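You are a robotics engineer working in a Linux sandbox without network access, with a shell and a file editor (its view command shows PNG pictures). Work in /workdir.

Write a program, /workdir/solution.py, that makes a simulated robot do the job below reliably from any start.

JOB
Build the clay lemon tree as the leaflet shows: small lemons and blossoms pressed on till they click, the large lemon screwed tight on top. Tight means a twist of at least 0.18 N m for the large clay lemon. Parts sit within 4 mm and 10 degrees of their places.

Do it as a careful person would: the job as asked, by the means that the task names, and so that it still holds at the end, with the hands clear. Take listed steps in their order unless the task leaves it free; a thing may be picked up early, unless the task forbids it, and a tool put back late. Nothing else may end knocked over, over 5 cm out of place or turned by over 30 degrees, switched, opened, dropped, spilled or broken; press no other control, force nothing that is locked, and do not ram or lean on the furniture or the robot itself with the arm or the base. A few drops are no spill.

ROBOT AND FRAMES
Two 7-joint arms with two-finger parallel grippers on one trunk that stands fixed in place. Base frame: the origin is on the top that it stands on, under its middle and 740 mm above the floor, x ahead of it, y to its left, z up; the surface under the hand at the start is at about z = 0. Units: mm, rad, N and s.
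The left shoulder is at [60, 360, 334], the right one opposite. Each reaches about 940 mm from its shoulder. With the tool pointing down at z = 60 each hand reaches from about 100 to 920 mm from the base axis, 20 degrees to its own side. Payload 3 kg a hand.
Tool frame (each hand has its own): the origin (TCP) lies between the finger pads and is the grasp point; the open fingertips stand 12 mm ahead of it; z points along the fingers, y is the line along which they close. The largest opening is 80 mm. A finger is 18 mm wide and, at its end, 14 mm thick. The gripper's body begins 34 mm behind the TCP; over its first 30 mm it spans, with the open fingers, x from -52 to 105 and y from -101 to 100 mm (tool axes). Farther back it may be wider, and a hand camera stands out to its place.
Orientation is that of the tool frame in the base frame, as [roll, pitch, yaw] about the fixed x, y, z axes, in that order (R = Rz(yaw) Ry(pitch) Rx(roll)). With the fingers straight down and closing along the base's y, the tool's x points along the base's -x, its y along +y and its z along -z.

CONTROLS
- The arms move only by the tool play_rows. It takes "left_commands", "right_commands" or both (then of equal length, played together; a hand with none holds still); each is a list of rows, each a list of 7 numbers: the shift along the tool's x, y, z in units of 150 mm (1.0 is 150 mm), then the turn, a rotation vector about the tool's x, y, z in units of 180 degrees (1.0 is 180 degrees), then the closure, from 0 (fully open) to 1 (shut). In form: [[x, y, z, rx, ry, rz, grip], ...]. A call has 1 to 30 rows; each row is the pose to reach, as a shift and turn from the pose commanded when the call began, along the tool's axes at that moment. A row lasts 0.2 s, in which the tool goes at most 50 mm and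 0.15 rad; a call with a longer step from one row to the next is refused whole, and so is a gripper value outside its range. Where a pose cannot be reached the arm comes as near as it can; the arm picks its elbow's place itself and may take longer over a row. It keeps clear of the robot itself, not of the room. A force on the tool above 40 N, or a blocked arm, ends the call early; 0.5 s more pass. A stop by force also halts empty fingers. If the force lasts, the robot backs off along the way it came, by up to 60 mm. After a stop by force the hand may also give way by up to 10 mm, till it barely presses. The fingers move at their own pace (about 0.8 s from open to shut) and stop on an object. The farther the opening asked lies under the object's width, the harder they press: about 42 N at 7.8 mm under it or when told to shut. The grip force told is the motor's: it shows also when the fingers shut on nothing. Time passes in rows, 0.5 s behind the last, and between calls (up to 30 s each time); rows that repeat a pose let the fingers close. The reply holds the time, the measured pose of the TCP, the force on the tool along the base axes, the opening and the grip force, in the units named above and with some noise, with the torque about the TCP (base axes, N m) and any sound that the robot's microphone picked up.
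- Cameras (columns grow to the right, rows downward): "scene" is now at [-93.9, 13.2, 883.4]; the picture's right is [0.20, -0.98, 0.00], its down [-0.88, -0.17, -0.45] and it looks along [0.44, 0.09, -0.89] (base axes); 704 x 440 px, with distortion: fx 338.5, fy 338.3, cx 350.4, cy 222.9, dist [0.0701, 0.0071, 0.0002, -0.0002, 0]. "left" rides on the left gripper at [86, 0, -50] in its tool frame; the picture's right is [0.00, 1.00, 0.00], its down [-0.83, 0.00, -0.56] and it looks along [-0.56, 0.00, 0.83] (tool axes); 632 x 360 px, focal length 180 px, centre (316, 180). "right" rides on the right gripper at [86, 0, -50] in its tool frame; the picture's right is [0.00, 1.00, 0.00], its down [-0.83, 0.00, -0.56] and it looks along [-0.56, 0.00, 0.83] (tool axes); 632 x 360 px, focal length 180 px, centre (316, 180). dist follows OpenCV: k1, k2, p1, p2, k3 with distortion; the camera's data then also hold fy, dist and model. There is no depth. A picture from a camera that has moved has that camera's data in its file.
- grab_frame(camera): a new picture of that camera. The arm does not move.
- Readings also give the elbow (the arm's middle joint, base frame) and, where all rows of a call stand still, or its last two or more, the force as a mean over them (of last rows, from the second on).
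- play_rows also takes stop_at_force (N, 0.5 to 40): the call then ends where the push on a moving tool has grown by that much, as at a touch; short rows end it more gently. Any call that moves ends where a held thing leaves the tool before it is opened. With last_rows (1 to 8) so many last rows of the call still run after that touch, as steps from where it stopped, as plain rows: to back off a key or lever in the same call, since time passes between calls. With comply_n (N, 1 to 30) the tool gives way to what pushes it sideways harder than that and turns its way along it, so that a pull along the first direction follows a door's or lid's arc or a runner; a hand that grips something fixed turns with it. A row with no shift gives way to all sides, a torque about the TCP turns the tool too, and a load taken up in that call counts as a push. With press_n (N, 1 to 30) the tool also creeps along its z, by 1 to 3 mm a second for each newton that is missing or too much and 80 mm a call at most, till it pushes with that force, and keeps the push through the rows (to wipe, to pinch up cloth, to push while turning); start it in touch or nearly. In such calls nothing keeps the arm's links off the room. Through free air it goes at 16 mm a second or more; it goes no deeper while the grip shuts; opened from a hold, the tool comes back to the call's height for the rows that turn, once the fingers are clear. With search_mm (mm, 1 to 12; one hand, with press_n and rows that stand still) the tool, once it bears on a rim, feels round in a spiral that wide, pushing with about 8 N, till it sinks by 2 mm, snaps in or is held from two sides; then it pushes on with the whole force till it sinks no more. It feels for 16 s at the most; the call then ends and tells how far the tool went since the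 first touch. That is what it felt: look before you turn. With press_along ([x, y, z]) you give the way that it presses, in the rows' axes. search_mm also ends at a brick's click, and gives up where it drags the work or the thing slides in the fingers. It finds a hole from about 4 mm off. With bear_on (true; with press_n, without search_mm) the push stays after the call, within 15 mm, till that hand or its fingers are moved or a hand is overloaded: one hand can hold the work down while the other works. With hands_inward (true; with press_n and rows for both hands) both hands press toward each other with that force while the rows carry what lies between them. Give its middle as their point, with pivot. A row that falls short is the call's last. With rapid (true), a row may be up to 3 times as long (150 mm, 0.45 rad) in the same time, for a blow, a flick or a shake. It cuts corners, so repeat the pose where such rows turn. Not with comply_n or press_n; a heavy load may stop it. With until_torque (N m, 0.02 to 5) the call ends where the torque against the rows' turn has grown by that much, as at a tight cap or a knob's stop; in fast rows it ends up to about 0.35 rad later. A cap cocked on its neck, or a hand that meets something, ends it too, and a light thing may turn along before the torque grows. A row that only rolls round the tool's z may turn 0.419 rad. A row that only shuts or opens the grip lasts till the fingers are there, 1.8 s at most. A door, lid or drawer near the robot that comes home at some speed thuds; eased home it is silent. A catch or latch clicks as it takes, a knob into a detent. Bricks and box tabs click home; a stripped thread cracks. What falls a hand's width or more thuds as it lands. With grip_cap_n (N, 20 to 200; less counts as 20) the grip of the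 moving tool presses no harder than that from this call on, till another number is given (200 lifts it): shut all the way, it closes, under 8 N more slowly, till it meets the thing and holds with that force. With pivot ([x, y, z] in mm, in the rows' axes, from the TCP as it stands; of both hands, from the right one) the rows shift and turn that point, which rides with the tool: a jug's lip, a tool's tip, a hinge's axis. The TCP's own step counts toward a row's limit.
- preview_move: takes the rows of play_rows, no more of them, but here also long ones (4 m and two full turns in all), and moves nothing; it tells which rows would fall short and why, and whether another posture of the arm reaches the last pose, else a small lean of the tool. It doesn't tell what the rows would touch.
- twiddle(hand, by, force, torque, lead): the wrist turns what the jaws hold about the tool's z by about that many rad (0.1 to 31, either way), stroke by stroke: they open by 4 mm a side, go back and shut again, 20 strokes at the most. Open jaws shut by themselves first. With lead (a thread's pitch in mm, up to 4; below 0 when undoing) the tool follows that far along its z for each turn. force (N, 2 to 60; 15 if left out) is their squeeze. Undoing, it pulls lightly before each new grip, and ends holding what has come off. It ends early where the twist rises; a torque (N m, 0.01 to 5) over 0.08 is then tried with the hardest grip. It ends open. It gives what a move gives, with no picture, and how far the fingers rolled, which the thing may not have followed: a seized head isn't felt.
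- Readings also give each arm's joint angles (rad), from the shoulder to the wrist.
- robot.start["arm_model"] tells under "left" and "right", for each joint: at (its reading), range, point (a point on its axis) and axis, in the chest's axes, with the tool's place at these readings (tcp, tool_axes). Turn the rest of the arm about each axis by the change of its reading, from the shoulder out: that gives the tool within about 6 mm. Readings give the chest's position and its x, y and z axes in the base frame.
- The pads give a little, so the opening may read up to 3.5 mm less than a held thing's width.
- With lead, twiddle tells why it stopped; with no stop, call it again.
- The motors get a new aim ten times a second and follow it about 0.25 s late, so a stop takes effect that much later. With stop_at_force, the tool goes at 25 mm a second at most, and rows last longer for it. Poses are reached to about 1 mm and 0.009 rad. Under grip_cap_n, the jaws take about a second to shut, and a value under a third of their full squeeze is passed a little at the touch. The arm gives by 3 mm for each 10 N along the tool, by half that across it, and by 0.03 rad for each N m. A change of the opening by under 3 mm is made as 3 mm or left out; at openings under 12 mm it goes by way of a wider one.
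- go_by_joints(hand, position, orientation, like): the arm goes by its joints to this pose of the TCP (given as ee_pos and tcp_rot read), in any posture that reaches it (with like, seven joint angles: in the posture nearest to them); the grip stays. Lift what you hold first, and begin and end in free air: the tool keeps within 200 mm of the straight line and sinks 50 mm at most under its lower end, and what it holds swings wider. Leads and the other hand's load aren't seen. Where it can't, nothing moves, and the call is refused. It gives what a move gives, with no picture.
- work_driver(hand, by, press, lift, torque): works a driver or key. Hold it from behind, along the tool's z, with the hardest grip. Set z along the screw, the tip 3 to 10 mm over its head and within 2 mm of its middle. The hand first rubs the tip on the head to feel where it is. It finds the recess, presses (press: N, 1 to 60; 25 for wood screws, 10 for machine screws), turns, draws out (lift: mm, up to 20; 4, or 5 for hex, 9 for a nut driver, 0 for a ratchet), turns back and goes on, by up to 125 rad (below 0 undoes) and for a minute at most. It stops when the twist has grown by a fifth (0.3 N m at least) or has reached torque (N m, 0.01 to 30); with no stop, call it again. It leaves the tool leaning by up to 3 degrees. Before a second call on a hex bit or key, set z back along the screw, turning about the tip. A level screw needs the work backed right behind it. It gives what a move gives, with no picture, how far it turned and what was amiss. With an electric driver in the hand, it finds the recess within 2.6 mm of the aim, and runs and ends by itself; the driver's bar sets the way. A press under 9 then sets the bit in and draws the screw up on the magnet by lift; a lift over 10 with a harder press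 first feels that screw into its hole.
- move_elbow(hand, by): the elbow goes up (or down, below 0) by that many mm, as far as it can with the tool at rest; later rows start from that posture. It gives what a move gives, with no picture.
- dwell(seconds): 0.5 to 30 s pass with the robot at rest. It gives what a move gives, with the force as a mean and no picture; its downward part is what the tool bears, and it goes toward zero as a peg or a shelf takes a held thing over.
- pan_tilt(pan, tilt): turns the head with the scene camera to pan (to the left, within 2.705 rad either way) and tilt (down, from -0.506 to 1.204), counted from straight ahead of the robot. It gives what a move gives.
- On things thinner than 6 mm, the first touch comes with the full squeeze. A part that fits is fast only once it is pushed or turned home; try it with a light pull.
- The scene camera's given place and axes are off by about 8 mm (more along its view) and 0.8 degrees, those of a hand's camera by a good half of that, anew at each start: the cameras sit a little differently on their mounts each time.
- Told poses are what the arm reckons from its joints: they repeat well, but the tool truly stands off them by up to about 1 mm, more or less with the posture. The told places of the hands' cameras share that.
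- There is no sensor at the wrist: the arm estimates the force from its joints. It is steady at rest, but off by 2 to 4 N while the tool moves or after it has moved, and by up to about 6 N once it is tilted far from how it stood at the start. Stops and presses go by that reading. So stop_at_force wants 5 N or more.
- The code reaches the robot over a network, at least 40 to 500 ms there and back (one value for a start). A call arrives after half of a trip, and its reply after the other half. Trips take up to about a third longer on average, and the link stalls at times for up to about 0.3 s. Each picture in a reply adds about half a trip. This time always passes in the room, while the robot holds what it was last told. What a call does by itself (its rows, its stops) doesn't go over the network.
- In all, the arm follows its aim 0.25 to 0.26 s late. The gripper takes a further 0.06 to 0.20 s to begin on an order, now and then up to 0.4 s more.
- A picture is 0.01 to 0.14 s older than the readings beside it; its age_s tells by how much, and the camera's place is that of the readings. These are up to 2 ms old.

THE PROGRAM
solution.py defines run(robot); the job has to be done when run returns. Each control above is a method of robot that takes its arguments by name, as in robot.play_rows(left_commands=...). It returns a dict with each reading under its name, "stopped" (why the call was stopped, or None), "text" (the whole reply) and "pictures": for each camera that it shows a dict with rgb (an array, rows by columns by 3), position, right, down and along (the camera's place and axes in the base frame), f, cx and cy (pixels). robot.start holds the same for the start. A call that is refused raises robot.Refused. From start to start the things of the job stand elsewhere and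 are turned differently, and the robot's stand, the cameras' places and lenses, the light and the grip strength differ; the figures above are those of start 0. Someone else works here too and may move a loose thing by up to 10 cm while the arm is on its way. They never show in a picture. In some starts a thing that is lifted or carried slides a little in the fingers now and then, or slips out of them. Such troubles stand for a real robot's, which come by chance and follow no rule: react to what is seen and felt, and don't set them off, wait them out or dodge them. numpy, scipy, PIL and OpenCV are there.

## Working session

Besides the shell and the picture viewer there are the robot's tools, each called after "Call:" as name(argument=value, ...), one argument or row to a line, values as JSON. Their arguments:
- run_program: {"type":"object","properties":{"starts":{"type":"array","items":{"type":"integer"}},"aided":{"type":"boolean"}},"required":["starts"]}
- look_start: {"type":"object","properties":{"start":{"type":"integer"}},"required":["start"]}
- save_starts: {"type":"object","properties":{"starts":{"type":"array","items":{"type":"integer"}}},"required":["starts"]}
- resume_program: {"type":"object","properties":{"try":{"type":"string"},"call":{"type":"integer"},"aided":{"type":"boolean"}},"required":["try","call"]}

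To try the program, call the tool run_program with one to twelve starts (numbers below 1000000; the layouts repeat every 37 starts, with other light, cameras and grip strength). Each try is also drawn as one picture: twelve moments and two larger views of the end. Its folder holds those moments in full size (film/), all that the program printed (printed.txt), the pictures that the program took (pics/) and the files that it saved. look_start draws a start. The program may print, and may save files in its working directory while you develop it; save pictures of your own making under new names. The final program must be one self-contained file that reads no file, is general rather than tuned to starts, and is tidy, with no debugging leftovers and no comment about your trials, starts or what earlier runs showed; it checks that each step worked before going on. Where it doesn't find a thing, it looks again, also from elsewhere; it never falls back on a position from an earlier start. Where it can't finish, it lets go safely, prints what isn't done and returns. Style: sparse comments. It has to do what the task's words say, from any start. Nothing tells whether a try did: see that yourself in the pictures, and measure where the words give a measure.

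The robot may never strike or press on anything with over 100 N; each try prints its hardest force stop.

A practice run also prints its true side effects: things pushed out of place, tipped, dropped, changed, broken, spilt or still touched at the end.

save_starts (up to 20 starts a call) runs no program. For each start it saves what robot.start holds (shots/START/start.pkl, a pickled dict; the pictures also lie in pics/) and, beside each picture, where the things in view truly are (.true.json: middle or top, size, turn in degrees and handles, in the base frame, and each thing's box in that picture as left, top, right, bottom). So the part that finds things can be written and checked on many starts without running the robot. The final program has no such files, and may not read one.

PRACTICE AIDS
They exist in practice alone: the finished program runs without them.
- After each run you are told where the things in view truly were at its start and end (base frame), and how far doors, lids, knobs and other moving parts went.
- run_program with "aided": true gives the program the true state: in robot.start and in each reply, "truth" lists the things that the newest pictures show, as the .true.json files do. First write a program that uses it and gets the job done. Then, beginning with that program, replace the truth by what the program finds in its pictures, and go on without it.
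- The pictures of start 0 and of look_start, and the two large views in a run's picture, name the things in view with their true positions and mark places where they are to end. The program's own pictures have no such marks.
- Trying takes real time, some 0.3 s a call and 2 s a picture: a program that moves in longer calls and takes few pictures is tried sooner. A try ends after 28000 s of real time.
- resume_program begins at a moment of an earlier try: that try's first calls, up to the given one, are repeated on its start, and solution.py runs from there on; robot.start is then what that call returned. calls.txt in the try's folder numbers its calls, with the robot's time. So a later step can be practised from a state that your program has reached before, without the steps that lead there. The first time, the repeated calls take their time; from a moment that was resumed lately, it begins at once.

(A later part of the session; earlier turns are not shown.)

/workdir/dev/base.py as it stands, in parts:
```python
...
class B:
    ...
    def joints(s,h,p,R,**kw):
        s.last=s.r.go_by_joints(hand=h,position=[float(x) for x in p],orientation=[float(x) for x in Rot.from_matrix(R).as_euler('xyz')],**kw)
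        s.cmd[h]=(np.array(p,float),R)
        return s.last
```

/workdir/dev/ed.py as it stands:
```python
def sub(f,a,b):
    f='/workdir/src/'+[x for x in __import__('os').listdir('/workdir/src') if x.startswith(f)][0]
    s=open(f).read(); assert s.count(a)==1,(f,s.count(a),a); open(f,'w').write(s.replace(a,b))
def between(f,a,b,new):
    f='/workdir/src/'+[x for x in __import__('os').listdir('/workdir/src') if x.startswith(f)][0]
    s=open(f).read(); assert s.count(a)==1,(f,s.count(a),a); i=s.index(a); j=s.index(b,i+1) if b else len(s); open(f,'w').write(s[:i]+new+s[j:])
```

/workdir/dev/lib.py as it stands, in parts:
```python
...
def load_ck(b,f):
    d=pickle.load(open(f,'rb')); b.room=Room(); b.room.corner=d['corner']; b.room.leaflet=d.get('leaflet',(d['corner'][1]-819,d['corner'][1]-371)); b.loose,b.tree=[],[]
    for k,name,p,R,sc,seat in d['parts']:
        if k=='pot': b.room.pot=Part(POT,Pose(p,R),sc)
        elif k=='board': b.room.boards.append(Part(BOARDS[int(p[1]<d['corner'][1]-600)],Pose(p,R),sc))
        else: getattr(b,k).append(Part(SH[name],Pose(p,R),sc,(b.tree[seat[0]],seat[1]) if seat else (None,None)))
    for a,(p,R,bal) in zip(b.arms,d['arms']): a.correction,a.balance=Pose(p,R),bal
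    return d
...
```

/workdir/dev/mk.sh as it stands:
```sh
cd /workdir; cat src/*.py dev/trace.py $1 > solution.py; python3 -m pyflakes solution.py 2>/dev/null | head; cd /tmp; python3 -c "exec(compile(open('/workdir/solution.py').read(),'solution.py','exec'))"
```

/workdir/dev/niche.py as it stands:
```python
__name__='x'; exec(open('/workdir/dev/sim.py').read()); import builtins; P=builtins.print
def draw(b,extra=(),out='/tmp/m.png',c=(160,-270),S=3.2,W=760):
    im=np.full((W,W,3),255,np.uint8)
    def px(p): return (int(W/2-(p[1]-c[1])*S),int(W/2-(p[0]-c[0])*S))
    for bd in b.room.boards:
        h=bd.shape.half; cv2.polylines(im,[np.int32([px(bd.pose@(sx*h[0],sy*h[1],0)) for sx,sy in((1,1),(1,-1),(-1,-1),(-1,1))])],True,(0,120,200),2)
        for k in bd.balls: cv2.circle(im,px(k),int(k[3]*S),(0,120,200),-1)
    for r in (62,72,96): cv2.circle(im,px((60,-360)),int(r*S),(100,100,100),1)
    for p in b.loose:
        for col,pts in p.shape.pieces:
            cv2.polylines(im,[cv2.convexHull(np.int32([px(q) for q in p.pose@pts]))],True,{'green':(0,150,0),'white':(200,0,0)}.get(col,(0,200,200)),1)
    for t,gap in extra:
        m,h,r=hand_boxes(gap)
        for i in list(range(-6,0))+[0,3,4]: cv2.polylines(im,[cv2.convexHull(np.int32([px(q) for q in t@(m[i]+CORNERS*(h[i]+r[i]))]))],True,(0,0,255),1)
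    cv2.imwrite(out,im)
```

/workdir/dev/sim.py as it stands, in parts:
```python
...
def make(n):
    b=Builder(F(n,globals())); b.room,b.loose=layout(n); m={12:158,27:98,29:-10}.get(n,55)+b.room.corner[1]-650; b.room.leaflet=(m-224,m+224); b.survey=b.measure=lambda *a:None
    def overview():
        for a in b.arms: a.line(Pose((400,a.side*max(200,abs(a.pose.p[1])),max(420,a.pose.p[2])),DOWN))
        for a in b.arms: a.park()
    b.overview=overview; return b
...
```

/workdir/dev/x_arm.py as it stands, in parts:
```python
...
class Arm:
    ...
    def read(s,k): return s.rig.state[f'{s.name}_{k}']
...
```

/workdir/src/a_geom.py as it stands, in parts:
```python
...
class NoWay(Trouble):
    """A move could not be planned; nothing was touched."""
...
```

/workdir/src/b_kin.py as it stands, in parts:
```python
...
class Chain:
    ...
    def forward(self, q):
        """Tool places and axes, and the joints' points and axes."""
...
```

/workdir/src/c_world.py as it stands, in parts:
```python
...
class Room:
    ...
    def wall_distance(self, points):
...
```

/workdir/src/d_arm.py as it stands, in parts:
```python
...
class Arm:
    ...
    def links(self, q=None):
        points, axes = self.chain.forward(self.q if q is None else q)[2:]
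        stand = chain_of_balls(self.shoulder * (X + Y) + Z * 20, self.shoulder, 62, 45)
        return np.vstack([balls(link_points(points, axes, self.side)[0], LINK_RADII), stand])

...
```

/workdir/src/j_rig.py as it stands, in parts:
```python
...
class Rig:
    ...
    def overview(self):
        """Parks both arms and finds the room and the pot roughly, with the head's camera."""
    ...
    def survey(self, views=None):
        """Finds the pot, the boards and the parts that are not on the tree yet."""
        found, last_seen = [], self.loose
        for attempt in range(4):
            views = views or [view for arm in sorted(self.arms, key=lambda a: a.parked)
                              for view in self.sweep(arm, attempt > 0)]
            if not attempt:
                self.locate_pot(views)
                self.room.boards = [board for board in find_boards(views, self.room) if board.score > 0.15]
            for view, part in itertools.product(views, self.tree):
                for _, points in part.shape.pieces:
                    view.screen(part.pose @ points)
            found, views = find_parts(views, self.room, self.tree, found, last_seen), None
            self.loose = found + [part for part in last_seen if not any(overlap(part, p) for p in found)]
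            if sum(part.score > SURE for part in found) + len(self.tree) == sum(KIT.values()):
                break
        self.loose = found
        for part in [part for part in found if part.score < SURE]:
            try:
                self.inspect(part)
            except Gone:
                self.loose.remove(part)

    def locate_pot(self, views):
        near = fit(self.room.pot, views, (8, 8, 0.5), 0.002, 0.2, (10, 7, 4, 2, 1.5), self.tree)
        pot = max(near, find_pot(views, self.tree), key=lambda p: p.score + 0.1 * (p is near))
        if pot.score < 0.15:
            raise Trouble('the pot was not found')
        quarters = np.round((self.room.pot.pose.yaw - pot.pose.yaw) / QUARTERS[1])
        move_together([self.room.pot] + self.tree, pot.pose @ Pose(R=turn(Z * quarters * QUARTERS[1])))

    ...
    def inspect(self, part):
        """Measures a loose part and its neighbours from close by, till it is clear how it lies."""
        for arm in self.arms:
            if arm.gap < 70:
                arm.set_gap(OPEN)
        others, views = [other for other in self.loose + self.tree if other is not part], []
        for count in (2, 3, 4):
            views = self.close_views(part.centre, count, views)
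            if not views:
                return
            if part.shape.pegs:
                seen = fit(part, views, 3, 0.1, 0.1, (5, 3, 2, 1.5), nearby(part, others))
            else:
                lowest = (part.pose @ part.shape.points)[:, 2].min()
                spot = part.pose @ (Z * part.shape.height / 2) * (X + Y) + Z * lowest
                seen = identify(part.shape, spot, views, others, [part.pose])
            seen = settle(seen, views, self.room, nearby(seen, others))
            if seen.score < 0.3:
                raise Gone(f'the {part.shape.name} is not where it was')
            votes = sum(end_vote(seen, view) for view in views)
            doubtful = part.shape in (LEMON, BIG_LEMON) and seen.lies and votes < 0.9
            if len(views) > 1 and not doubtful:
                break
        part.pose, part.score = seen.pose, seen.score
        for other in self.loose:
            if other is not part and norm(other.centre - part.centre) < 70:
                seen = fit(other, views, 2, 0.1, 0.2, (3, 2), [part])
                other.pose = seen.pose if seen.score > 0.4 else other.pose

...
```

```bash
cd /workdir && python3 - <<'EOF'
exec(open('dev/ed.py').read())
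sub('j_rig',"""            if not attempt:
                self.locate_pot(views)
""","""            if not views:
                raise NoWay('no arm can be brought over the table')
            if not attempt:
                self.locate_pot(views)
""")
EOF
sh dev/mk.sh; timeout 500 python3 dev/sim.py 19 2>&1 | grep -v FAKE | tail -5; head -20 dev/t_find2.py; timeout 300 python3 dev/t_find2.py 041_start55 2>&1 | tail -5
```

```text
19 ok 100s 419c lt0R0c10 [sl84L-60c9>90] [b0R0c3>0]
exec(open('/workdir/dev/t_find.py').read().split('for n in map')[0])
import re
def truths(vs):
    tr={}
    for v in vs:
        t0=v.d['truth']
        for t in (t0 if isinstance(t0,list) else t0['things'] if t0 else []):
            if not any(norm(np.subtract(t['centre'],k))<5 for k in tr): tr[tuple(t['centre'])]=t
    return list(tr.values())
for arg in sys.argv[1:]:
    run,_,l=arg.partition('@'); run=glob.glob('runs/'+run)[0]
    vs,ck=first_survey(run); room=Room(); room.corner=ck['corner']; room.leaflet=find_leaflet(vs,room); tree=[]
    room.pot=[Part(POT,Pose(p,R)) for kk,n,p,R,*_ in ck['parts'] if kk=='pot'][0]
    room.boards=[Part(BOARDS[int(p[1]<0)],Pose(p,R)) for kk,n,p,R,*_ in ck['parts'] if kk=='board']
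    if l: a,b=map(int,l.split('-')); vs=[lv(run,n) for n in range(a,b+1)]; tree=vs[-1].parts.get('tree',[])
    for v,p in itertools.product(vs,tree):
        for _,pts in p.shape.pieces: v.screen(p.pose@pts)
    t0=time.time(); parts=find_parts(vs,room,tree,[],[]); print(arg,len(parts)+len(tree),'found',round(time.time()-t0),'s')
    report(parts,[t for t in truths(vs) if t['centre'][2]<60])
041_start55 18 found 14 s
    small lemon [ 223. -101.   23.] err [-0.3 -0.9 -2.2] tilt 83 84 0.78
    short trunk piece [233. 435.   9.] err [-0.9  1.2 -3.5] tilt 30 31 0.69
```

Call:
run_program(
  starts=[75,42,50,58,60,61,64,73,139,63],
  aided=true,
)

```text
start 75: the program ran to its end; ended at 1315 s after 761 calls; force stops 0; side effects: none; picture: runs/042_start75/film.png
truly, at the start (base frame, mm): majolica pot middle [365.0, 68.0, 100.0], turned 174.0 degrees; long trunk piece middle [296.0, 443.0, 11.0], turned -9.0 degrees; long trunk piece middle [217.0, 324.0, 27.0], turned -91.0 degrees; short trunk piece middle [366.0, 431.0, 11.0], turned 5.0 degrees; large leafy branch middle [369.0, 293.0, 19.0], turned -91.0 degrees; small leafy branch middle [424.0, -316.0, 19.0], turned 77.0 degrees; small clay lemon middle [447.0, -85.0, 25.0], turned 77.0 degrees; small clay lemon middle [270.0, -178.0, 31.0], turned -90.0 degrees; small clay lemon middle [270.0, -236.0, 31.0], turned -90.0 degrees; small clay lemon middle [270.0, -294.0, 31.0], turned -90.0 degrees; white clay blossom middle [200.0, -83.0, 20.0], turned 85.0 degrees; white clay blossom middle [212.0, -178.0, 20.0], turned -90.0 degrees; white clay blossom middle [212.0, -236.0, 20.0], turned -90.0 degrees; white clay blossom middle [220.0, -312.0, 20.0], turned -33.0 degrees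; small clay lemon middle [328.0, -120.0, 31.0], turned -90.0 degrees; small clay lemon middle [241.0, -140.0, 24.0], turned -130.0 degrees
truly, at the end (base frame, mm): majolica pot middle [365.0, 68.0, 100.0], turned 174.0 degrees; long trunk piece middle [365.0, 68.0, 132.0], turned -53.0 degrees; short trunk piece middle [365.0, 68.0, 177.0], turned -99.0 degrees; large leafy branch middle [366.0, 68.0, 106.0], turned -96.0 degrees; small leafy branch middle [365.0, 68.0, 160.0], turned -96.0 degrees; small clay lemon middle [319.0, 72.0, 181.0], turned -165.0 degrees; small clay lemon middle [420.0, 112.0, 127.0], turned 1.0 degrees; small clay lemon middle [311.0, 23.0, 127.0], turned -30.0 degrees; small clay lemon middle [410.0, 13.0, 127.0], turned 15.0 degrees; white clay blossom middle [292.0, 75.0, 116.0], turned 9.0 degrees; white clay blossom middle [358.0, -6.0, 116.0], turned 45.0 degrees; white clay blossom middle [439.0, 60.0, 116.0], turned 30.0 degrees; white clay blossom middle [373.0, 141.0, 116.0], turned -2.0 degrees; small clay lemon middle [411.0, 63.0, 181.0], turned -135.0 degrees; small clay lemon middle [370.0, 113.0, 181.0], turned -44.0 degrees; small clay lemon middle [321.0, 122.0, 127.0], turned 60.0 degrees
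The lemon tree is built.
real 2071 cpu 149 calls 760 looks 124 []

start 42: the program ran to its end; ended at 1199 s after 644 calls; force stops 0; side effects: none; picture: runs/042_start42/film.png
truly, at the start (base frame, mm): majolica pot middle [292.0, 45.0, 100.0], turned 87.0 degrees; long trunk piece middle [227.0, 451.0, 18.0], turned 135.0 degrees; long trunk piece middle [280.0, 443.0, 11.0], turned 177.0 degrees; short trunk piece middle [216.0, 274.0, 18.0], turned -90.0 degrees; large leafy branch middle [368.0, 303.0, 19.0], turned -90.0 degrees; small leafy branch middle [436.0, -295.0, 19.0], turned -161.0 degrees; small clay lemon middle [270.0, -120.0, 31.0], turned -90.0 degrees; small clay lemon middle [222.0, -192.0, 25.0], turned -177.0 degrees; small clay lemon middle [311.0, -231.0, 25.0], turned -152.0 degrees; small clay lemon middle [270.0, -294.0, 31.0], turned -90.0 degrees; white clay blossom middle [194.0, -85.0, 20.0], turned -92.0 degrees; white clay blossom middle [377.0, -157.0, 20.0], turned 11.0 degrees; white clay blossom middle [212.0, -236.0, 20.0], turned -90.0 degrees; white clay blossom middle [193.0, -283.0, 20.0], turned 12.0 degrees; small clay lemon middle [328.0, -120.0, 31.0], turned -90.0 degrees; small clay lemon middle [328.0, -178.0, 31.0], turned -90.0 degrees
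truly, at the end (base frame, mm): majolica pot middle [292.0, 45.0, 100.0], turned 87.0 degrees; large leafy branch middle [292.0, 45.0, 106.0], turned -92.0 degrees; small leafy branch middle [292.0, 45.0, 160.0], turned -93.0 degrees; small clay lemon middle [340.0, -6.0, 127.0], turned -75.0 degrees; small clay lemon middle [295.0, 91.0, 181.0], turned -92.0 degrees; small clay lemon middle [338.0, 42.0, 181.0], turned 14.0 degrees; small clay lemon middle [241.0, -3.0, 127.0], turned 150.0 degrees; white clay blossom middle [218.0, 47.0, 116.0], turned -133.0 degrees; white clay blossom middle [295.0, 119.0, 116.0], turned 88.0 degrees; white clay blossom middle [290.0, -29.0, 116.0], turned -134.0 degrees; white clay blossom middle [366.0, 42.0, 116.0], turned -17.0 degrees; small clay lemon middle [343.0, 93.0, 127.0], turned -134.0 degrees; small clay lemon middle [245.0, 96.0, 127.0], turned 151.0 degrees; small clay lemon middle [289.0, -1.0, 181.0], turned -76.0 degrees; small clay lemon middle [246.0, 47.0, 181.0], turned -150.0 degrees; large clay lemon middle [292.0, 45.0, 216.0], turned -31.0 degrees
The lemon tree is built.
real 1902 cpu 114 calls 643 looks 102 []

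start 50: the program ran to its end; ended at 1287 s after 732 calls; force stops 0; side effects: none; picture: runs/042_start50/film.png
truly, at the start (base frame, mm): majolica pot middle [359.0, -35.0, 100.0], turned 30.0 degrees; long trunk piece middle [279.0, 272.0, 27.0], turned 155.0 degrees; long trunk piece middle [266.0, 232.0, 27.0], turned -90.0 degrees; short trunk piece middle [266.0, 174.0, 18.0], turned -90.0 degrees; large leafy branch middle [417.0, 226.0, 19.0], turned -15.0 degrees; small leafy branch middle [448.0, -371.0, 19.0], turned -90.0 degrees; small clay lemon middle [320.0, -220.0, 31.0], turned -90.0 degrees; small clay lemon middle [320.0, -278.0, 31.0], turned -90.0 degrees; small clay lemon middle [320.0, -336.0, 31.0], turned -90.0 degrees; small clay lemon middle [320.0, -424.0, 24.0], turned -123.0 degrees; white clay blossom middle [235.0, -213.0, 20.0], turned -69.0 degrees; white clay blossom middle [262.0, -278.0, 20.0], turned -90.0 degrees; white clay blossom middle [533.0, -355.0, 11.0], turned 81.0 degrees; small clay lemon middle [378.0, -220.0, 31.0], turned -90.0 degrees; small clay lemon middle [378.0, -278.0, 31.0], turned -90.0 degrees; small clay lemon middle [471.0, -199.0, 25.0], turned 136.0 degrees
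truly, at the end (base frame, mm): majolica pot middle [359.0, -36.0, 100.0], turned 30.0 degrees; long trunk piece middle [359.0, -36.0, 132.0], turned -16.0 degrees; large leafy branch middle [359.0, -36.0, 106.0], turned -60.0 degrees; small leafy branch middle [359.0, -36.0, 160.0], turned 30.0 degrees; small clay lemon middle [377.0, 32.0, 127.0], turned -46.0 degrees; small clay lemon middle [427.0, -53.0, 127.0], turned -149.0 degrees; small clay lemon middle [383.0, -76.0, 181.0], turned -105.0 degrees; small clay lemon middle [399.0, -13.0, 181.0], turned 74.0 degrees; white clay blossom middle [397.0, -100.0, 116.0], turned -60.0 degrees; white clay blossom middle [295.0, -73.0, 116.0], turned -120.0 degrees; white clay blossom middle [423.0, 2.0, 116.0], turned -96.0 degrees; white clay blossom middle [322.0, 28.0, 116.0], turned -147.0 degrees; small clay lemon middle [292.0, -18.0, 127.0], turned -76.0 degrees; small clay lemon middle [342.0, -103.0, 127.0], turned -91.0 degrees; small clay lemon middle [336.0, 4.0, 181.0], turned 46.0 degrees; small clay lemon middle [320.0, -59.0, 181.0], turned 105.0 degrees
Trying again: move stopped: stopped (right hand): the held thing left the tool; the commanded pose is now the measured one
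The lemon tree is built.
real 2119 cpu 137 calls 731 looks 123 ['stopped (right hand): the held thing left the tool; the commanded pose is now the measured one']

start 58: the program ran to its end; ended at 1533 s after 823 calls; force stops 0; side effects: none; picture: runs/042_start58/film.png
truly, at the start (base frame, mm): majolica pot middle [286.0, 57.0, 100.0], turned 36.0 degrees; long trunk piece middle [234.0, 430.0, 27.0], turned -26.0 degrees; long trunk piece middle [244.0, 323.0, 27.0], turned 108.0 degrees; short trunk piece middle [275.0, 428.0, 18.0], turned 26.0 degrees; large leafy branch middle [391.0, 401.0, 19.0], turned 0.0 degrees; small leafy branch middle [398.0, -271.0, 19.0], turned -90.0 degrees; small clay lemon middle [270.0, -120.0, 31.0], turned -90.0 degrees; small clay lemon middle [270.0, -178.0, 31.0], turned -90.0 degrees; small clay lemon middle [312.0, -282.0, 25.0], turned -6.0 degrees; small clay lemon middle [223.0, -284.0, 25.0], turned -63.0 degrees; white clay blossom middle [171.0, -87.0, 10.0], turned 74.0 degrees; white clay blossom middle [188.0, -188.0, 20.0], turned -63.0 degrees; white clay blossom middle [212.0, -236.0, 20.0], turned -90.0 degrees; white clay blossom middle [442.0, -130.0, 20.0], turned 32.0 degrees; small clay lemon middle [328.0, -120.0, 31.0], turned -90.0 degrees; small clay lemon middle [328.0, -178.0, 31.0], turned -90.0 degrees
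truly, at the end (base frame, mm): majolica pot middle [286.0, 57.0, 100.0], turned 36.0 degrees; long trunk piece middle [286.0, 57.0, 78.0], turned -105.0 degrees; long trunk piece middle [286.0, 57.0, 132.0], turned 35.0 degrees; short trunk piece middle [286.0, 57.0, 177.0], turned -14.0 degrees; large leafy branch middle [286.0, 58.0, 106.0], turned 126.0 degrees; small leafy branch middle [286.0, 57.0, 160.0], turned -144.0 degrees; small clay lemon middle [217.0, 69.0, 127.0], turned -151.0 degrees; small clay lemon middle [313.0, 20.0, 181.0], turned 180.0 degrees; small clay lemon middle [248.0, 30.0, 181.0], turned -105.0 degrees; small clay lemon middle [323.0, 84.0, 181.0], turned 31.0 degrees; white clay blossom middle [226.0, 14.0, 116.0], turned -61.0 degrees; white clay blossom middle [329.0, -2.0, 116.0], turned 60.0 degrees; white clay blossom middle [346.0, 101.0, 116.0], turned -180.0 degrees; white clay blossom middle [243.0, 118.0, 116.0], turned 54.0 degrees; small clay lemon middle [275.0, -11.0, 127.0], turned -106.0 degrees; small clay lemon middle [355.0, 47.0, 127.0], turned -150.0 degrees
Trying again: the long trunk piece is not where it was
Trying again: the large branch did not come up
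The lemon tree is built.
real 2364 cpu 205 calls 822 looks 138 ['stopped in row 3 (left hand): the held thing left the tool; the commanded pose is now the measured o']

start 60: the program ran to its end; ended at 1682 s after 828 calls; force stops 0; side effects: none; picture: runs/042_start60/film.png
truly, at the start (base frame, mm): majolica pot middle [327.0, 45.0, 100.0], turned 1.0 degrees; long trunk piece middle [216.0, 390.0, 27.0], turned -90.0 degrees; long trunk piece middle [216.0, 332.0, 27.0], turned -90.0 degrees; large leafy branch middle [370.0, 410.0, 19.0], turned -149.0 degrees; small leafy branch middle [448.0, -280.0, 19.0], turned -172.0 degrees; small clay lemon middle [270.0, -120.0, 31.0], turned -90.0 degrees; small clay lemon middle [270.0, -178.0, 31.0], turned -90.0 degrees; small clay lemon middle [270.0, -236.0, 31.0], turned -90.0 degrees; small clay lemon middle [224.0, -145.0, 24.0], turned 75.0 degrees; white clay blossom middle [213.0, -65.0, 10.0], turned 130.0 degrees; white clay blossom middle [323.0, -239.0, 20.0], turned 174.0 degrees; white clay blossom middle [188.0, -230.0, 20.0], turned -29.0 degrees; white clay blossom middle [213.0, -278.0, 20.0], turned 4.0 degrees; small clay lemon middle [204.0, -332.0, 25.0], turned -68.0 degrees; small clay lemon middle [328.0, -178.0, 31.0], turned -90.0 degrees; small clay lemon middle [386.0, -120.0, 31.0], turned -90.0 degrees
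truly, at the end (base frame, mm): majolica pot middle [327.0, 45.0, 100.0], turned 1.0 degrees; long trunk piece middle [327.0, 44.0, 132.0], turned -1.0 degrees; short trunk piece middle [328.0, 44.0, 177.0], turned -59.0 degrees; large leafy branch middle [328.0, 44.0, 106.0], turned 90.0 degrees; small leafy branch middle [327.0, 44.0, 160.0], turned -89.0 degrees; small clay lemon middle [329.0, -2.0, 181.0], turned -46.0 degrees; small clay lemon middle [373.0, 45.0, 181.0], turned -89.0 degrees; small clay lemon middle [377.0, 94.0, 127.0], turned 60.0 degrees; small clay lemon middle [326.0, 90.0, 181.0], turned -34.0 degrees; white clay blossom middle [327.0, 118.0, 116.0], turned -97.0 degrees; white clay blossom middle [402.0, 45.0, 116.0], turned -174.0 degrees; white clay blossom middle [254.0, 44.0, 116.0], turned -109.0 degrees; white clay blossom middle [328.0, -30.0, 116.0], turned -19.0 degrees; small clay lemon middle [281.0, 43.0, 181.0], turned -60.0 degrees; small clay lemon middle [278.0, -6.0, 127.0], turned -107.0 degrees; small clay lemon middle [278.0, 93.0, 127.0], turned -44.0 degrees
Trying again: the large lemon did not come up
The lemon tree is built.
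real 2549 cpu 277 calls 827 looks 131 ['stopped in row 4 (left hand): the held thing left the tool; the commanded pose is now the measured o']

start 61: the program ran to its end; ended at 1665 s after 941 calls; force stops 0; side effects: none; picture: runs/042_start61/film.png
truly, at the start (base frame, mm): majolica pot middle [300.0, 51.0, 100.0], turned -59.0 degrees; long trunk piece middle [232.0, 363.0, 27.0], turned 96.0 degrees; long trunk piece middle [298.0, 422.0, 27.0], turned 78.0 degrees; short trunk piece middle [251.0, 281.0, 18.0], turned 70.0 degrees; large leafy branch middle [368.0, 308.0, 19.0], turned -90.0 degrees; small leafy branch middle [447.0, -304.0, 18.0], turned 157.0 degrees; small clay lemon middle [245.0, -112.0, 31.0], turned -92.0 degrees; small clay lemon middle [243.0, -169.0, 31.0], turned -92.0 degrees; small clay lemon middle [288.0, -295.0, 25.0], turned 139.0 degrees; small clay lemon middle [224.0, -263.0, 25.0], turned -42.0 degrees; white clay blossom middle [194.0, -76.0, 20.0], turned -36.0 degrees; white clay blossom middle [190.0, -197.0, 20.0], turned 177.0 degrees; white clay blossom middle [286.0, -229.0, 20.0], turned 160.0 degrees; white clay blossom middle [173.0, -277.0, 20.0], turned 24.0 degrees; small clay lemon middle [303.0, -114.0, 31.0], turned -92.0 degrees; small clay lemon middle [348.0, -288.0, 25.0], turned -68.0 degrees
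truly, at the end (base frame, mm): majolica pot middle [300.0, 51.0, 100.0], turned -58.0 degrees; long trunk piece middle [299.0, 52.0, 132.0], turned -130.0 degrees; short trunk piece middle [300.0, 52.0, 177.0], turned -79.0 degrees; large leafy branch middle [300.0, 51.0, 106.0], turned -59.0 degrees; small leafy branch middle [300.0, 51.0, 160.0], turned -149.0 degrees; small clay lemon middle [284.0, -17.0, 127.0], turned 117.0 degrees; small clay lemon middle [317.0, 119.0, 127.0], turned -121.0 degrees; small clay lemon middle [339.0, 75.0, 181.0], turned 14.0 degrees; small clay lemon middle [276.0, 91.0, 181.0], turned 61.0 degrees; white clay blossom middle [237.0, 13.0, 116.0], turned -30.0 degrees; white clay blossom middle [262.0, 115.0, 116.0], turned 51.0 degrees; white clay blossom middle [363.0, 90.0, 116.0], turned 97.0 degrees; white clay blossom middle [339.0, -12.0, 116.0], turned -65.0 degrees; small clay lemon middle [368.0, 35.0, 127.0], turned -47.0 degrees; small clay lemon middle [261.0, 28.0, 181.0], turned -120.0 degrees; small clay lemon middle [232.0, 68.0, 127.0], turned -149.0 degrees
Trying again: move stopped: stopped (right hand): the held thing left the tool; the commanded pose is now the measured one
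Trying again: the small branch did not come up
Trying again: move stopped: stopped (left hand): the held thing left the tool; the commanded pose is now the measured one
The lemon tree is built.
real 2477 cpu 198 calls 940 looks 164 ['stopped (right hand): the held thing left the tool; the commanded pose is now the measured one', 'stopped in row 2 (right hand): the held thing left the tool; the commanded pose is now the measured ', 'stopped (left hand): the held thing left the tool; the commanded pose is now the measured one']

start 64: the program ran to its end; ended at 1215 s after 694 calls; force stops 0; side effects: none; picture: runs/042_start64/film.png
truly, at the start (base frame, mm): majolica pot middle [344.0, 41.0, 100.0], turned -20.0 degrees; long trunk piece middle [376.0, 417.0, 27.0], turned 31.0 degrees; long trunk piece middle [252.0, 458.0, 11.0], turned 175.0 degrees; short trunk piece middle [219.0, 295.0, 18.0], turned 178.0 degrees; large leafy branch middle [368.0, 303.0, 19.0], turned -90.0 degrees; small leafy branch middle [481.0, -268.0, 18.0], turned 177.0 degrees; small clay lemon middle [270.0, -120.0, 31.0], turned -90.0 degrees; small clay lemon middle [270.0, -178.0, 31.0], turned -90.0 degrees; small clay lemon middle [340.0, -233.0, 25.0], turned 52.0 degrees; small clay lemon middle [252.0, -307.0, 25.0], turned 145.0 degrees; white clay blossom middle [201.0, -29.0, 11.0], turned -146.0 degrees; white clay blossom middle [317.0, -129.0, 20.0], turned -7.0 degrees; white clay blossom middle [385.0, -289.0, 20.0], turned -23.0 degrees; white clay blossom middle [189.0, -300.0, 20.0], turned 41.0 degrees; small clay lemon middle [436.0, -92.0, 25.0], turned -61.0 degrees; small clay lemon middle [328.0, -178.0, 31.0], turned -90.0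 degrees
truly, at the end (base frame, mm): majolica pot middle [344.0, 41.0, 100.0], turned -20.0 degrees; long trunk piece middle [344.0, 41.0, 132.0], turned -109.0 degrees; short trunk piece middle [345.0, 41.0, 177.0], turned 172.0 degrees; large leafy branch middle [345.0, 41.0, 106.0], turned -111.0 degrees; small leafy branch middle [345.0, 41.0, 160.0], turned -111.0 degrees; small clay lemon middle [316.0, 105.0, 127.0], turned -61.0 degrees; small clay lemon middle [409.0, 70.0, 127.0], turned -105.0 degrees; small clay lemon middle [387.0, 25.0, 181.0], turned -31.0 degrees; small clay lemon middle [362.0, 84.0, 181.0], turned 75.0 degrees; white clay blossom middle [318.0, -28.0, 116.0], turned -148.0 degrees; white clay blossom middle [276.0, 67.0, 116.0], turned -137.0 degrees; white clay blossom middle [414.0, 15.0, 116.0], turned -16.0 degrees; white clay blossom middle [371.0, 110.0, 116.0], turned 9.0 degrees; small clay lemon middle [302.0, 58.0, 181.0], turned 165.0 degrees; small clay lemon middle [281.0, 13.0, 127.0], turned -17.0 degrees; small clay lemon middle [373.0, -23.0, 127.0], turned -121.0 degrees
The lemon tree is built.
real 2066 cpu 206 calls 693 looks 111 []

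start 73: the program ran to its end; ended at 1300 s after 696 calls; force stops 0; side effects: none; picture: runs/042_start73/film.png
truly, at the start (base frame, mm): majolica pot middle [355.0, 32.0, 100.0], turned -49.0 degrees; long trunk piece middle [239.0, 380.0, 27.0], turned -48.0 degrees; long trunk piece middle [360.0, 384.0, 27.0], turned -21.0 degrees; short trunk piece middle [229.0, 282.0, 18.0], turned 146.0 degrees; large leafy branch middle [365.0, 268.0, 19.0], turned -91.0 degrees; small leafy branch middle [471.0, -298.0, 19.0], turned 38.0 degrees; small clay lemon middle [270.0, -120.0, 31.0], turned -90.0 degrees; small clay lemon middle [165.0, -196.0, 15.0], turned 162.0 degrees; small clay lemon middle [299.0, -257.0, 25.0], turned 158.0 degrees; small clay lemon middle [455.0, -128.0, 25.0], turned -48.0 degrees; white clay blossom middle [202.0, -329.0, 20.0], turned -160.0 degrees; white clay blossom middle [202.0, -272.0, 20.0], turned -63.0 degrees; white clay blossom middle [217.0, -135.0, 20.0], turned -90.0 degrees; white clay blossom middle [322.0, -305.0, 20.0], turned -92.0 degrees; small clay lemon middle [238.0, -38.0, 15.0], turned -91.0 degrees; small clay lemon middle [291.0, -212.0, 24.0], turned -61.0 degrees
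truly, at the end (base frame, mm): majolica pot middle [355.0, 32.0, 100.0], turned -49.0 degrees; long trunk piece middle [355.0, 32.0, 78.0], turned 8.0 degrees; long trunk piece middle [355.0, 32.0, 132.0], turned -56.0 degrees; short trunk piece middle [355.0, 32.0, 177.0], turned -173.0 degrees; large leafy branch middle [356.0, 31.0, 106.0], turned -49.0 degrees; small leafy branch middle [356.0, 32.0, 160.0], turned 131.0 degrees; small clay lemon middle [351.0, -38.0, 127.0], turned -45.0 degrees; small clay lemon middle [325.0, 66.0, 181.0], turned -151.0 degrees; small clay lemon middle [360.0, 101.0, 127.0], turned 61.0 degrees; small clay lemon middle [286.0, 36.0, 127.0], turned -149.0 degrees; white clay blossom middle [411.0, 80.0, 116.0], turned -147.0 degrees; white clay blossom middle [405.0, -24.0, 116.0], turned -119.0 degrees; white clay blossom middle [300.0, -18.0, 116.0], turned -105.0 degrees; white clay blossom middle [307.0, 87.0, 116.0], turned 165.0 degrees; small clay lemon middle [390.0, 62.0, 181.0], turned -164.0 degrees; small clay lemon middle [386.0, -3.0, 181.0], turned -164.0 degrees
The lemon tree is built.
real 2047 cpu 163 calls 695 looks 116 []

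start 139: the program ran to its end; ended at 2663 s after 1359 calls; force stops 0; side effects: none; picture: runs/042_start139/film.png
truly, at the start (base frame, mm): majolica pot middle [237.0, 27.0, 100.0], turned 159.0 degrees; long trunk piece middle [353.0, 479.0, 18.0], turned -118.0 degrees; short trunk piece middle [281.0, 460.0, 9.0], turned -171.0 degrees; large leafy branch middle [318.0, 303.0, 19.0], turned -90.0 degrees; small leafy branch middle [400.0, -321.0, 19.0], turned -87.0 degrees; small clay lemon middle [220.0, -120.0, 31.0], turned -90.0 degrees; small clay lemon middle [220.0, -178.0, 31.0], turned -90.0 degrees; small clay lemon middle [220.0, -236.0, 31.0], turned -90.0 degrees; small clay lemon middle [220.0, -294.0, 31.0], turned -90.0 degrees; white clay blossom middle [168.0, -326.0, 20.0], turned -109.0 degrees; white clay blossom middle [387.0, -162.0, 20.0], turned -100.0 degrees; white clay blossom middle [168.0, -212.0, 20.0], turned -113.0 degrees; white clay blossom middle [152.0, -164.0, 20.0], turned -101.0 degrees; small clay lemon middle [278.0, -120.0, 31.0], turned -90.0 degrees; small clay lemon middle [278.0, -178.0, 31.0], turned -90.0 degrees; small clay lemon middle [361.0, -109.0, 25.0], turned 131.0 degrees
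truly, at the end (base frame, mm): majolica pot middle [237.0, 27.0, 100.0], turned 159.0 degrees; long trunk piece middle [237.0, 27.0, 78.0], turned -140.0 degrees; long trunk piece middle [237.0, 28.0, 132.0], turned -42.0 degrees; short trunk piece middle [237.0, 27.0, 177.0], turned -132.0 degrees; large leafy branch middle [238.0, 27.0, 106.0], turned -112.0 degrees; small leafy branch middle [237.0, 27.0, 160.0], turned 158.0 degrees; small clay lemon middle [280.0, 10.0, 181.0], turned -31.0 degrees; small clay lemon middle [210.0, 92.0, 127.0], turned -46.0 degrees; small clay lemon middle [220.0, -15.0, 181.0], turned -2.0 degrees; small clay lemon middle [265.0, -37.0, 127.0], turned -1.0 degrees; white clay blossom middle [169.0, 55.0, 116.0], turned 64.0 degrees; white clay blossom middle [265.0, 96.0, 116.0], turned -91.0 degrees; white clay blossom middle [306.0, -1.0, 116.0], turned 17.0 degrees; white clay blossom middle [210.0, -41.0, 116.0], turned -73.0 degrees; small clay lemon middle [173.0, 0.0, 127.0], turned -46.0 degrees; small clay lemon middle [255.0, 70.0, 181.0], turned -91.0 degrees
Trying again: the long trunk piece is not where it was
Trying again: the blossom cannot be brought to its place in this grasp
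Trying again: the large lemon cannot be brought to its place in this grasp
Trying again: move stopped: stopped (left hand): the held thing left the tool; the commanded pose is now the measured one
Trying again: no arm can be brought over the table
Trying again: the left arm fell short
The lemon tree is built.
real 4110 cpu 949 calls 1358 looks 198 ['stopped (left hand): the held thing left the tool; the commanded pose is now the measured one']

start 63: the program ran to its end; ended at 1530 s after 756 calls; force stops 0; side effects: none; picture: runs/042_start63/film.png
truly, at the start (base frame, mm): majolica pot middle [365.0, -48.0, 100.0], turned 93.0 degrees; long trunk piece middle [370.0, 358.0, 18.0], turned 124.0 degrees; long trunk piece middle [324.0, 346.0, 18.0], turned -81.0 degrees; short trunk piece middle [266.0, 174.0, 18.0], turned -90.0 degrees; large leafy branch middle [420.0, 194.0, 19.0], turned -91.0 degrees; small leafy branch middle [449.0, -400.0, 19.0], turned 176.0 degrees; small clay lemon middle [320.0, -220.0, 31.0], turned -90.0 degrees; small clay lemon middle [320.0, -278.0, 31.0], turned -90.0 degrees; small clay lemon middle [320.0, -336.0, 31.0], turned -90.0 degrees; small clay lemon middle [320.0, -394.0, 31.0], turned -90.0 degrees; white clay blossom middle [350.0, -460.0, 10.0], turned -56.0 degrees; white clay blossom middle [262.0, -278.0, 20.0], turned -90.0 degrees; white clay blossom middle [262.0, -336.0, 20.0], turned -90.0 degrees; white clay blossom middle [262.0, -394.0, 20.0], turned -90.0 degrees; small clay lemon middle [213.0, -103.0, 15.0], turned -76.0 degrees; small clay lemon middle [493.0, -232.0, 25.0], turned -122.0 degrees
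truly, at the end (base frame, mm): majolica pot middle [365.0, -48.0, 100.0], turned 93.0 degrees; large leafy branch middle [364.0, -49.0, 106.0], turned -87.0 degrees; small leafy branch middle [364.0, -48.0, 160.0], turned 3.0 degrees; small clay lemon middle [417.0, -95.0, 127.0], turned -69.0 degrees; small clay lemon middle [411.0, 4.0, 127.0], turned -59.0 degrees; small clay lemon middle [367.0, -94.0, 181.0], turned -105.0 degrees; small clay lemon middle [318.0, -101.0, 127.0], turned -90.0 degrees; white clay blossom middle [360.0, 25.0, 116.0], turned -92.0 degrees; white clay blossom middle [368.0, -123.0, 116.0], turned -90.0 degrees; white clay blossom middle [290.0, -53.0, 116.0], turned -105.0 degrees; white clay blossom middle [438.0, -45.0, 116.0], turned -119.0 degrees; small clay lemon middle [318.0, -51.0, 181.0], turned -120.0 degrees; small clay lemon middle [362.0, -2.0, 181.0], turned 45.0 degrees; small clay lemon middle [312.0, -2.0, 127.0], turned -90.0 degrees; small clay lemon middle [410.0, -46.0, 181.0], turned 123.0 degrees; large clay lemon middle [365.0, -48.0, 216.0], turned -35.0 degrees
Trying again: move stopped: stopped (right hand): the arm was blocked (forearm on something outside); the commanded pose is now the measured one
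The lemon tree is built.
real 2231 cpu 141 calls 755 looks 124 ['the right forearm leant on something, up to 34 N stopped (right hand): the arm was blocked (forearm ']
```

```bash
cd /workdir; n=$(grep -n "leant" runs/042_start63/log.txt | head -1 | cut -d: -f1); sed -n "$((n-14)),$((n+14))p" runs/042_start63/log.txt | cut -c1-260; grep -m1 "< survey" runs/042_start63/log.txt | cut -c1-200
```

```text
 368    fit tree v60 (361.5 -48.1 -1.6) s0.58 off1.2 large branch(362.7 -47.8 94.4) t0 h98 y3.6 s0.00
 369   . play_rows l {'stop_at_force': 10} (437.4 -42.9 138.3) F (-1 -2 0) gap 27.6
 370   . play_rows l {'stop_at_force': 6} (438.2 -43.3 122.9) F (-0 -2 0) gap 27.6
 371   . play_rows l {'press_n': 9} (438.7 -43.0 119.0) F (-2 -2 9) gap 27.6 heard: snap
 374  > confirm left
 376   fit tree v61 (363.9 -47.6 -1.6) s0.52 off0.9 large branch(363.2 -48.2 94.8) t0 h36 y3.4 s0.00
 376   fit tree v61 (362.3 -48.0 -1.6) s0.57 off0.5 large branch(362.7 -48.3 94.7) t0 h62 y3.5 s0.00
 376   fit in_place v61 blossom(437.0 -43.4 104.5) t3 h-10 y-30.0 s0.45 d (0.9 0.1 1.0) ray -1.3 rot (0.8 3.1 0.5)
 376   fit in_place v61 blossom(437.0 -44.9 104.3) t5 h93 y-21.0 s0.36 d (-0.2 0.4 0.7) ray -0.3 rot (-4.4 -1.1 -14.6)
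 376   fit in_place v61 blossom(436.7 -42.4 104.1) t4 h-90 y33.9 s0.37 d (-0.4 -0.1 0.6) ray -0.0 rot (4.3 -0.5 16.5)
 376   fit in_place v61 blossom(441.0 -43.1 107.3) t4 h-170 y-30.1 s0.37 d (2.5 0.3 -3.2) ray -0.2 rot (0.9 -4.3 0.5)
 376 > add blossom 10
 376  > inspect blossom(351.6 -450.5 6.2) t64 h-102 y-144.8 s0.61
 385  < inspect v63 blossom(351.0 -449.9 6.8) t68 h-97 y-157.5 s0.56 err(0.1 -0.4 -0.7) dtilt 0
 390  . go_by_joints r  (345.2 -414.3 288.9) F (1 0 -1) gap 43.8 the right forearm leant on something, up to 13 N
 391  POSTURE right (0.56 0.12 -0.96 2.82 0.96 0.60 -2.76) (0.07 -0.82 -0.49 2.87 0.05 1.10 -1.74)
 391  . go_by_joints r  (345.9 -415.1 288.9) F (0 0 -1) gap 43.8 the right forearm leant on something, up to 34 N stopped (right hand): the arm was blocked (forearm on something outside)
 391 ! add Trouble('move stopped: stopped (right hand): the arm was blocked (forearm on something outside); the commanded pose is now the measured one')
 391 > free_hands
 391 > survey
 392 . play_rows r  (345.9 -415.3 288.7) F (0 0 -1) gap 79.8 the right forearm leant on something, up to 14 N
 393 . go_by_joints r  (330.2 -268.8 297.8) F (1 -0 0) gap 79.8 the right forearm leant on something, up to 11 N
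 431 fit locate_pot v71 pot(363.5 -47.7 -1.4) t0 h-20 y3.5 s0.48 d (-0.4 -0.0 0.3) ray -0.3 rot (-0.0 0.0 0.2)
 431 < survey v71 (-54.0 549.0 0.0) (-267 181) pot(363.5 -47.7 -1.4) t0 h-20 y3.5 s0.72 ['(0.4 4.9 -11.9)', '(3.9 0.5 1.0)']
 431     small branch(450.0 -399.9 6.3) t0 h121 y86.1 s0.75
 431     small lemon(321.3 -336.8 7.6) t3 h125 y-1.8 s0.85
 431     small lemon(508.0 -247.4 18.7) t80 h132 y124.4 s0.82
 431     small lemon(354.9 -240.8 22.8) t90 h-106 y165.4 s0.82
 431     long trunk piece(323.3 346.4 -0.8) t3 h-105 y8.4 s0.80
  60 < survey v10 (-54.0 549.0 0.0) (-267 181) pot(363.5 -47.6 -1.6) t0 h-41 y3.5 s0.72 ['(0.4 4.9 -11.9)', '(3.9 0.5 1.0)']
```

```bash
cd /workdir && grep -n -E "^ *[0-9]+ (> add|! add|> free_hands|! )|Trouble|NoWay" runs/042_start139/log.txt | cut -c1-190; grep -c REFUSED runs/042_start139/log.txt; cat dev/jt.py
```

```text
25:  47 > add long trunk piece 1
27:  55 ! add Gone('the long trunk piece is not where it was')
28:  55 > free_hands
52:  95 > add long trunk piece 1
82: 124 > add large branch 2
105: 152 > add small lemon 3
129: 187 > add small lemon 4
154: 216 > add small lemon 5
178: 246 > add small lemon 6
205: 286 > add blossom 7
239: 325 > add blossom 8
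265: 355 > add blossom 9
294: 391 > add blossom 10
433: 700   ! line_up Trouble('the blossom cannot be brought to its place in this grasp')
434: 700  ! press_on Trouble('the blossom cannot be brought to its place in this grasp')
435: 700 ! add Trouble('the blossom cannot be brought to its place in this grasp')
436: 700 > free_hands
458: 754 > add blossom 10
486: 782 > add long trunk piece 11
524: 855 > add small branch 12
546: 885 > add small lemon 13
572: 923 > add small lemon 14
597: 951 > add small lemon 15
621: 980 > add small lemon 16
677:1078 > add short trunk piece 17
700:1113 > add large lemon 18
731:1172  ! put_down Trouble('the large lemon cannot be brought to its place in this grasp')
732:1172 ! add Trouble('the large lemon cannot be brought to its place in this grasp')
733:1172 > free_hands
743:1173  ! put_down Trouble('move stopped: stopped (left hand): the held thing left the tool; the commanded pose is now the measured one')
744:1173 ! free_hands Trouble('move stopped: stopped (left hand): the held thing left the tool; the commanded pose is now the measured one')
745:1173 > free_hands
747:1175 > free_hands
754:1204 > add large lemon 18
780:1252  ! pick Trouble('the left arm fell short')
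781:1252 ! add Trouble('the left arm fell short')
782:1252 > free_hands
801:1315 > add large lemon 18
90
import sys,glob,numpy as np
rows=[]
for r in sys.argv[1:]:
  for f in sorted(glob.glob(f'/workdir/runs/{r}_*/joints.txt')):
    for l in open(f):
        w=l.split(); v=np.array(w[2:],float); q0,ql,q1=v[2:9],v[9:16],v[16:23]
        rows.append((f.split('/')[-2],int(w[0]),w[1],v[0],v[1],np.abs(q1-q0),np.abs(q1-ql).max()))
dq=np.array([r[5] for r in rows]); t=np.array([r[3]-min(r[4],30) for r in rows]); m=dq.max(1)
A=np.c_[m,np.ones(len(m))]; c=np.linalg.lstsq(A,t,rcond=None)[0]; res=t-A@c
print(len(rows),c,np.percentile(res,[1,10,50,90,99]).round(2))
for i in np.argsort(-res)[:10]: print(rows[i][:5],dq[i].round(2),round(rows[i][6],2),res[i].round(2))
print('posture off',np.sort([r[6] for r in rows])[-10:].round(2))
```

```bash
cd /workdir && awk '$1>=384 && $1<=396' runs/042_start63/joints.txt; cat > /tmp/t_hit.py <<'EOF'
import sys
exec(open('/workdir/dev/niche.py').read())
run='/workdir/runs/042_start63'; b=make(26); b.overview(); load_ck(b,f'{run}/ck10.pkl')
a=b.arms[1]
np.set_printoptions(suppress=True,linewidth=200)
for l in open(run+'/joints.txt'):
    w=l.split()
    if 388<=int(w[0])<=391:
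        v=np.array(w[4:],float); q0,ql,q1=v[:7],v[7:14],v[14:]
        for nm,q in(('like',ql),('got',q1)):
            L=a.links(q)[:16]; d=b.room.wall_distance(L[:,:3])-L[:,3]; k=d.argmin()
            P(w[0],nm,q.round(2),'ball',k,L[k].round(),'gap',d[k].round(1), d[7:].round())
q=q1; p,R,pts,ax=a.chain.forward(q); P(pts[0].round(),ax[0].round(2)); P(a.links(q)[:16].round()); P(b.room.corner)
EOF
python3 /tmp/t_hit.py 2>&1 | grep -v FAKE
```

```text
387 left 1.40 0.04 1.049 1.161 0.262 1.037 -0.099 0.562 -0.393 1.011 0.956 0.281 1.205 -0.088 0.602 -0.381 1.009 0.955 0.283 1.208 -0.093 0.599 -0.379
388 left 3.30 0.00 1.009 0.955 0.283 1.208 -0.093 0.599 -0.379 0.504 0.128 0.141 1.529 -0.046 1.274 -0.390 0.545 0.131 0.099 1.524 -0.038 1.279 -0.396
389 left 3.20 0.00 0.545 0.131 0.099 1.524 -0.038 1.279 -0.396 0.000 -0.700 0.000 1.850 0.000 1.950 -0.400 0.005 -0.696 -0.003 1.848 0.000 1.951 -0.396
390 right 3.00 0.08 0.024 -0.698 -0.010 1.848 -0.009 1.953 -0.389 0.067 -0.820 -0.481 2.864 0.058 1.101 -1.749 0.073 -0.822 -0.485 2.866 0.049 1.100 -1.740
391 right 1.20 0.00 0.073 -0.822 -0.485 2.866 0.049 1.100 -1.740 0.557 0.120 -0.959 2.823 0.961 0.601 -2.760 0.073 -0.820 -0.490 2.866 0.052 1.096 -1.744
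393 right 3.30 0.05 0.073 -0.820 -0.490 2.866 0.052 1.094 -1.744 -0.301 -1.003 0.604 2.859 0.530 1.242 -0.133 -0.297 -0.997 0.597 2.857 0.524 1.243 -0.131
396 right 2.40 0.07 -0.297 -0.995 0.597 2.857 0.524 1.241 -0.131 -0.385 -0.692 0.695 2.718 0.459 1.482 -0.066 -0.358 -0.677 0.668 2.719 0.443 1.475 -0.047
388 like [ 0.5   0.13  0.14  1.53 -0.05  1.27 -0.39] ball 0 [  95. -423.  334.   58.] gap 152.0 [241. 284. 327. 331. 354. 334. 303. 174. 222.]
388 got [ 0.55  0.13  0.1   1.52 -0.04  1.28 -0.4 ] ball 0 [  97. -422.  334.   58.] gap 153.5 [242. 286. 329. 333. 354. 335. 303. 174. 222.]
389 like [ 0.   -0.7   0.    1.85  0.    1.95 -0.4 ] ball 7 [ -80. -414.  629.   58.] gap 93.0 [ 93. 143. 195. 156. 208. 281. 317. 217. 295.]
389 got [ 0.   -0.7  -0.    1.85  0.    1.95 -0.4 ] ball 7 [ -79. -415.  629.   58.] gap 92.7 [ 93. 143. 194. 155. 209. 280. 316. 217. 295.]
390 like [ 0.07 -0.82 -0.48  2.86  0.06  1.1  -1.75] ball 7 [-132. -459.  585.   58.] gap 34.6 [ 35.  85. 136. 102. 126. 174. 202. 106. 175.]
390 got [ 0.07 -0.82 -0.48  2.87  0.05  1.1  -1.74] ball 7 [-132. -461.  584.   58.] gap 33.2 [ 33.  84. 134. 102. 126. 174. 202. 107. 176.]
391 like [ 0.56  0.12 -0.96  2.82  0.96  0.6  -2.76] ball 14 [ 316. -472.  292.   56.] gap 105.1 [153. 203. 252. 157. 146. 158. 157. 105. 125.]
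391 got [ 0.07 -0.82 -0.49  2.87  0.05  1.1  -1.74] ball 7 [-132. -461.  584.   58.] gap 33.0 [ 33.  83. 134. 101. 125. 173. 201. 105. 174.]
[[  60. -360.  334.]
 [  60. -360.  334.]
 [-170. -377.  549.]
 [-118. -412.  603.]
 [ 252. -472.  485.]
 [ 252. -472.  485.]
 [ 341. -454.  380.]] [[ 0.    0.    1.  ]
 [-0.07  1.    0.  ]
 [-0.73 -0.05  0.68]
 [ 0.26  0.9   0.34]
 [ 0.87 -0.06 -0.48]
 [ 0.28  0.88  0.39]
 [ 0.05  0.39 -0.92]]
[[  65. -432.  334.   58.]
 [  62. -390.  334.   58.]
 [  58. -330.  334.   58.]
 [  55. -288.  334.   58.]
 [ -21. -366.  409.   64.]
 [ -78. -370.  463.   64.]
 [-136. -374.  517.   64.]
 [-132. -461.  584.   58.]
 [-118. -412.  603.   58.]
 [-104. -363.  621.   58.]
 [ -17. -452.  632.   60.]
 [  59. -450.  595.   58.]
 [ 138. -418.  574.   42.]
 [ 207. -394.  553.   38.]
 [ 252. -472.  485.   56.]
 [ 273. -405.  514.   54.]]
[-54. 549.   0.]
```

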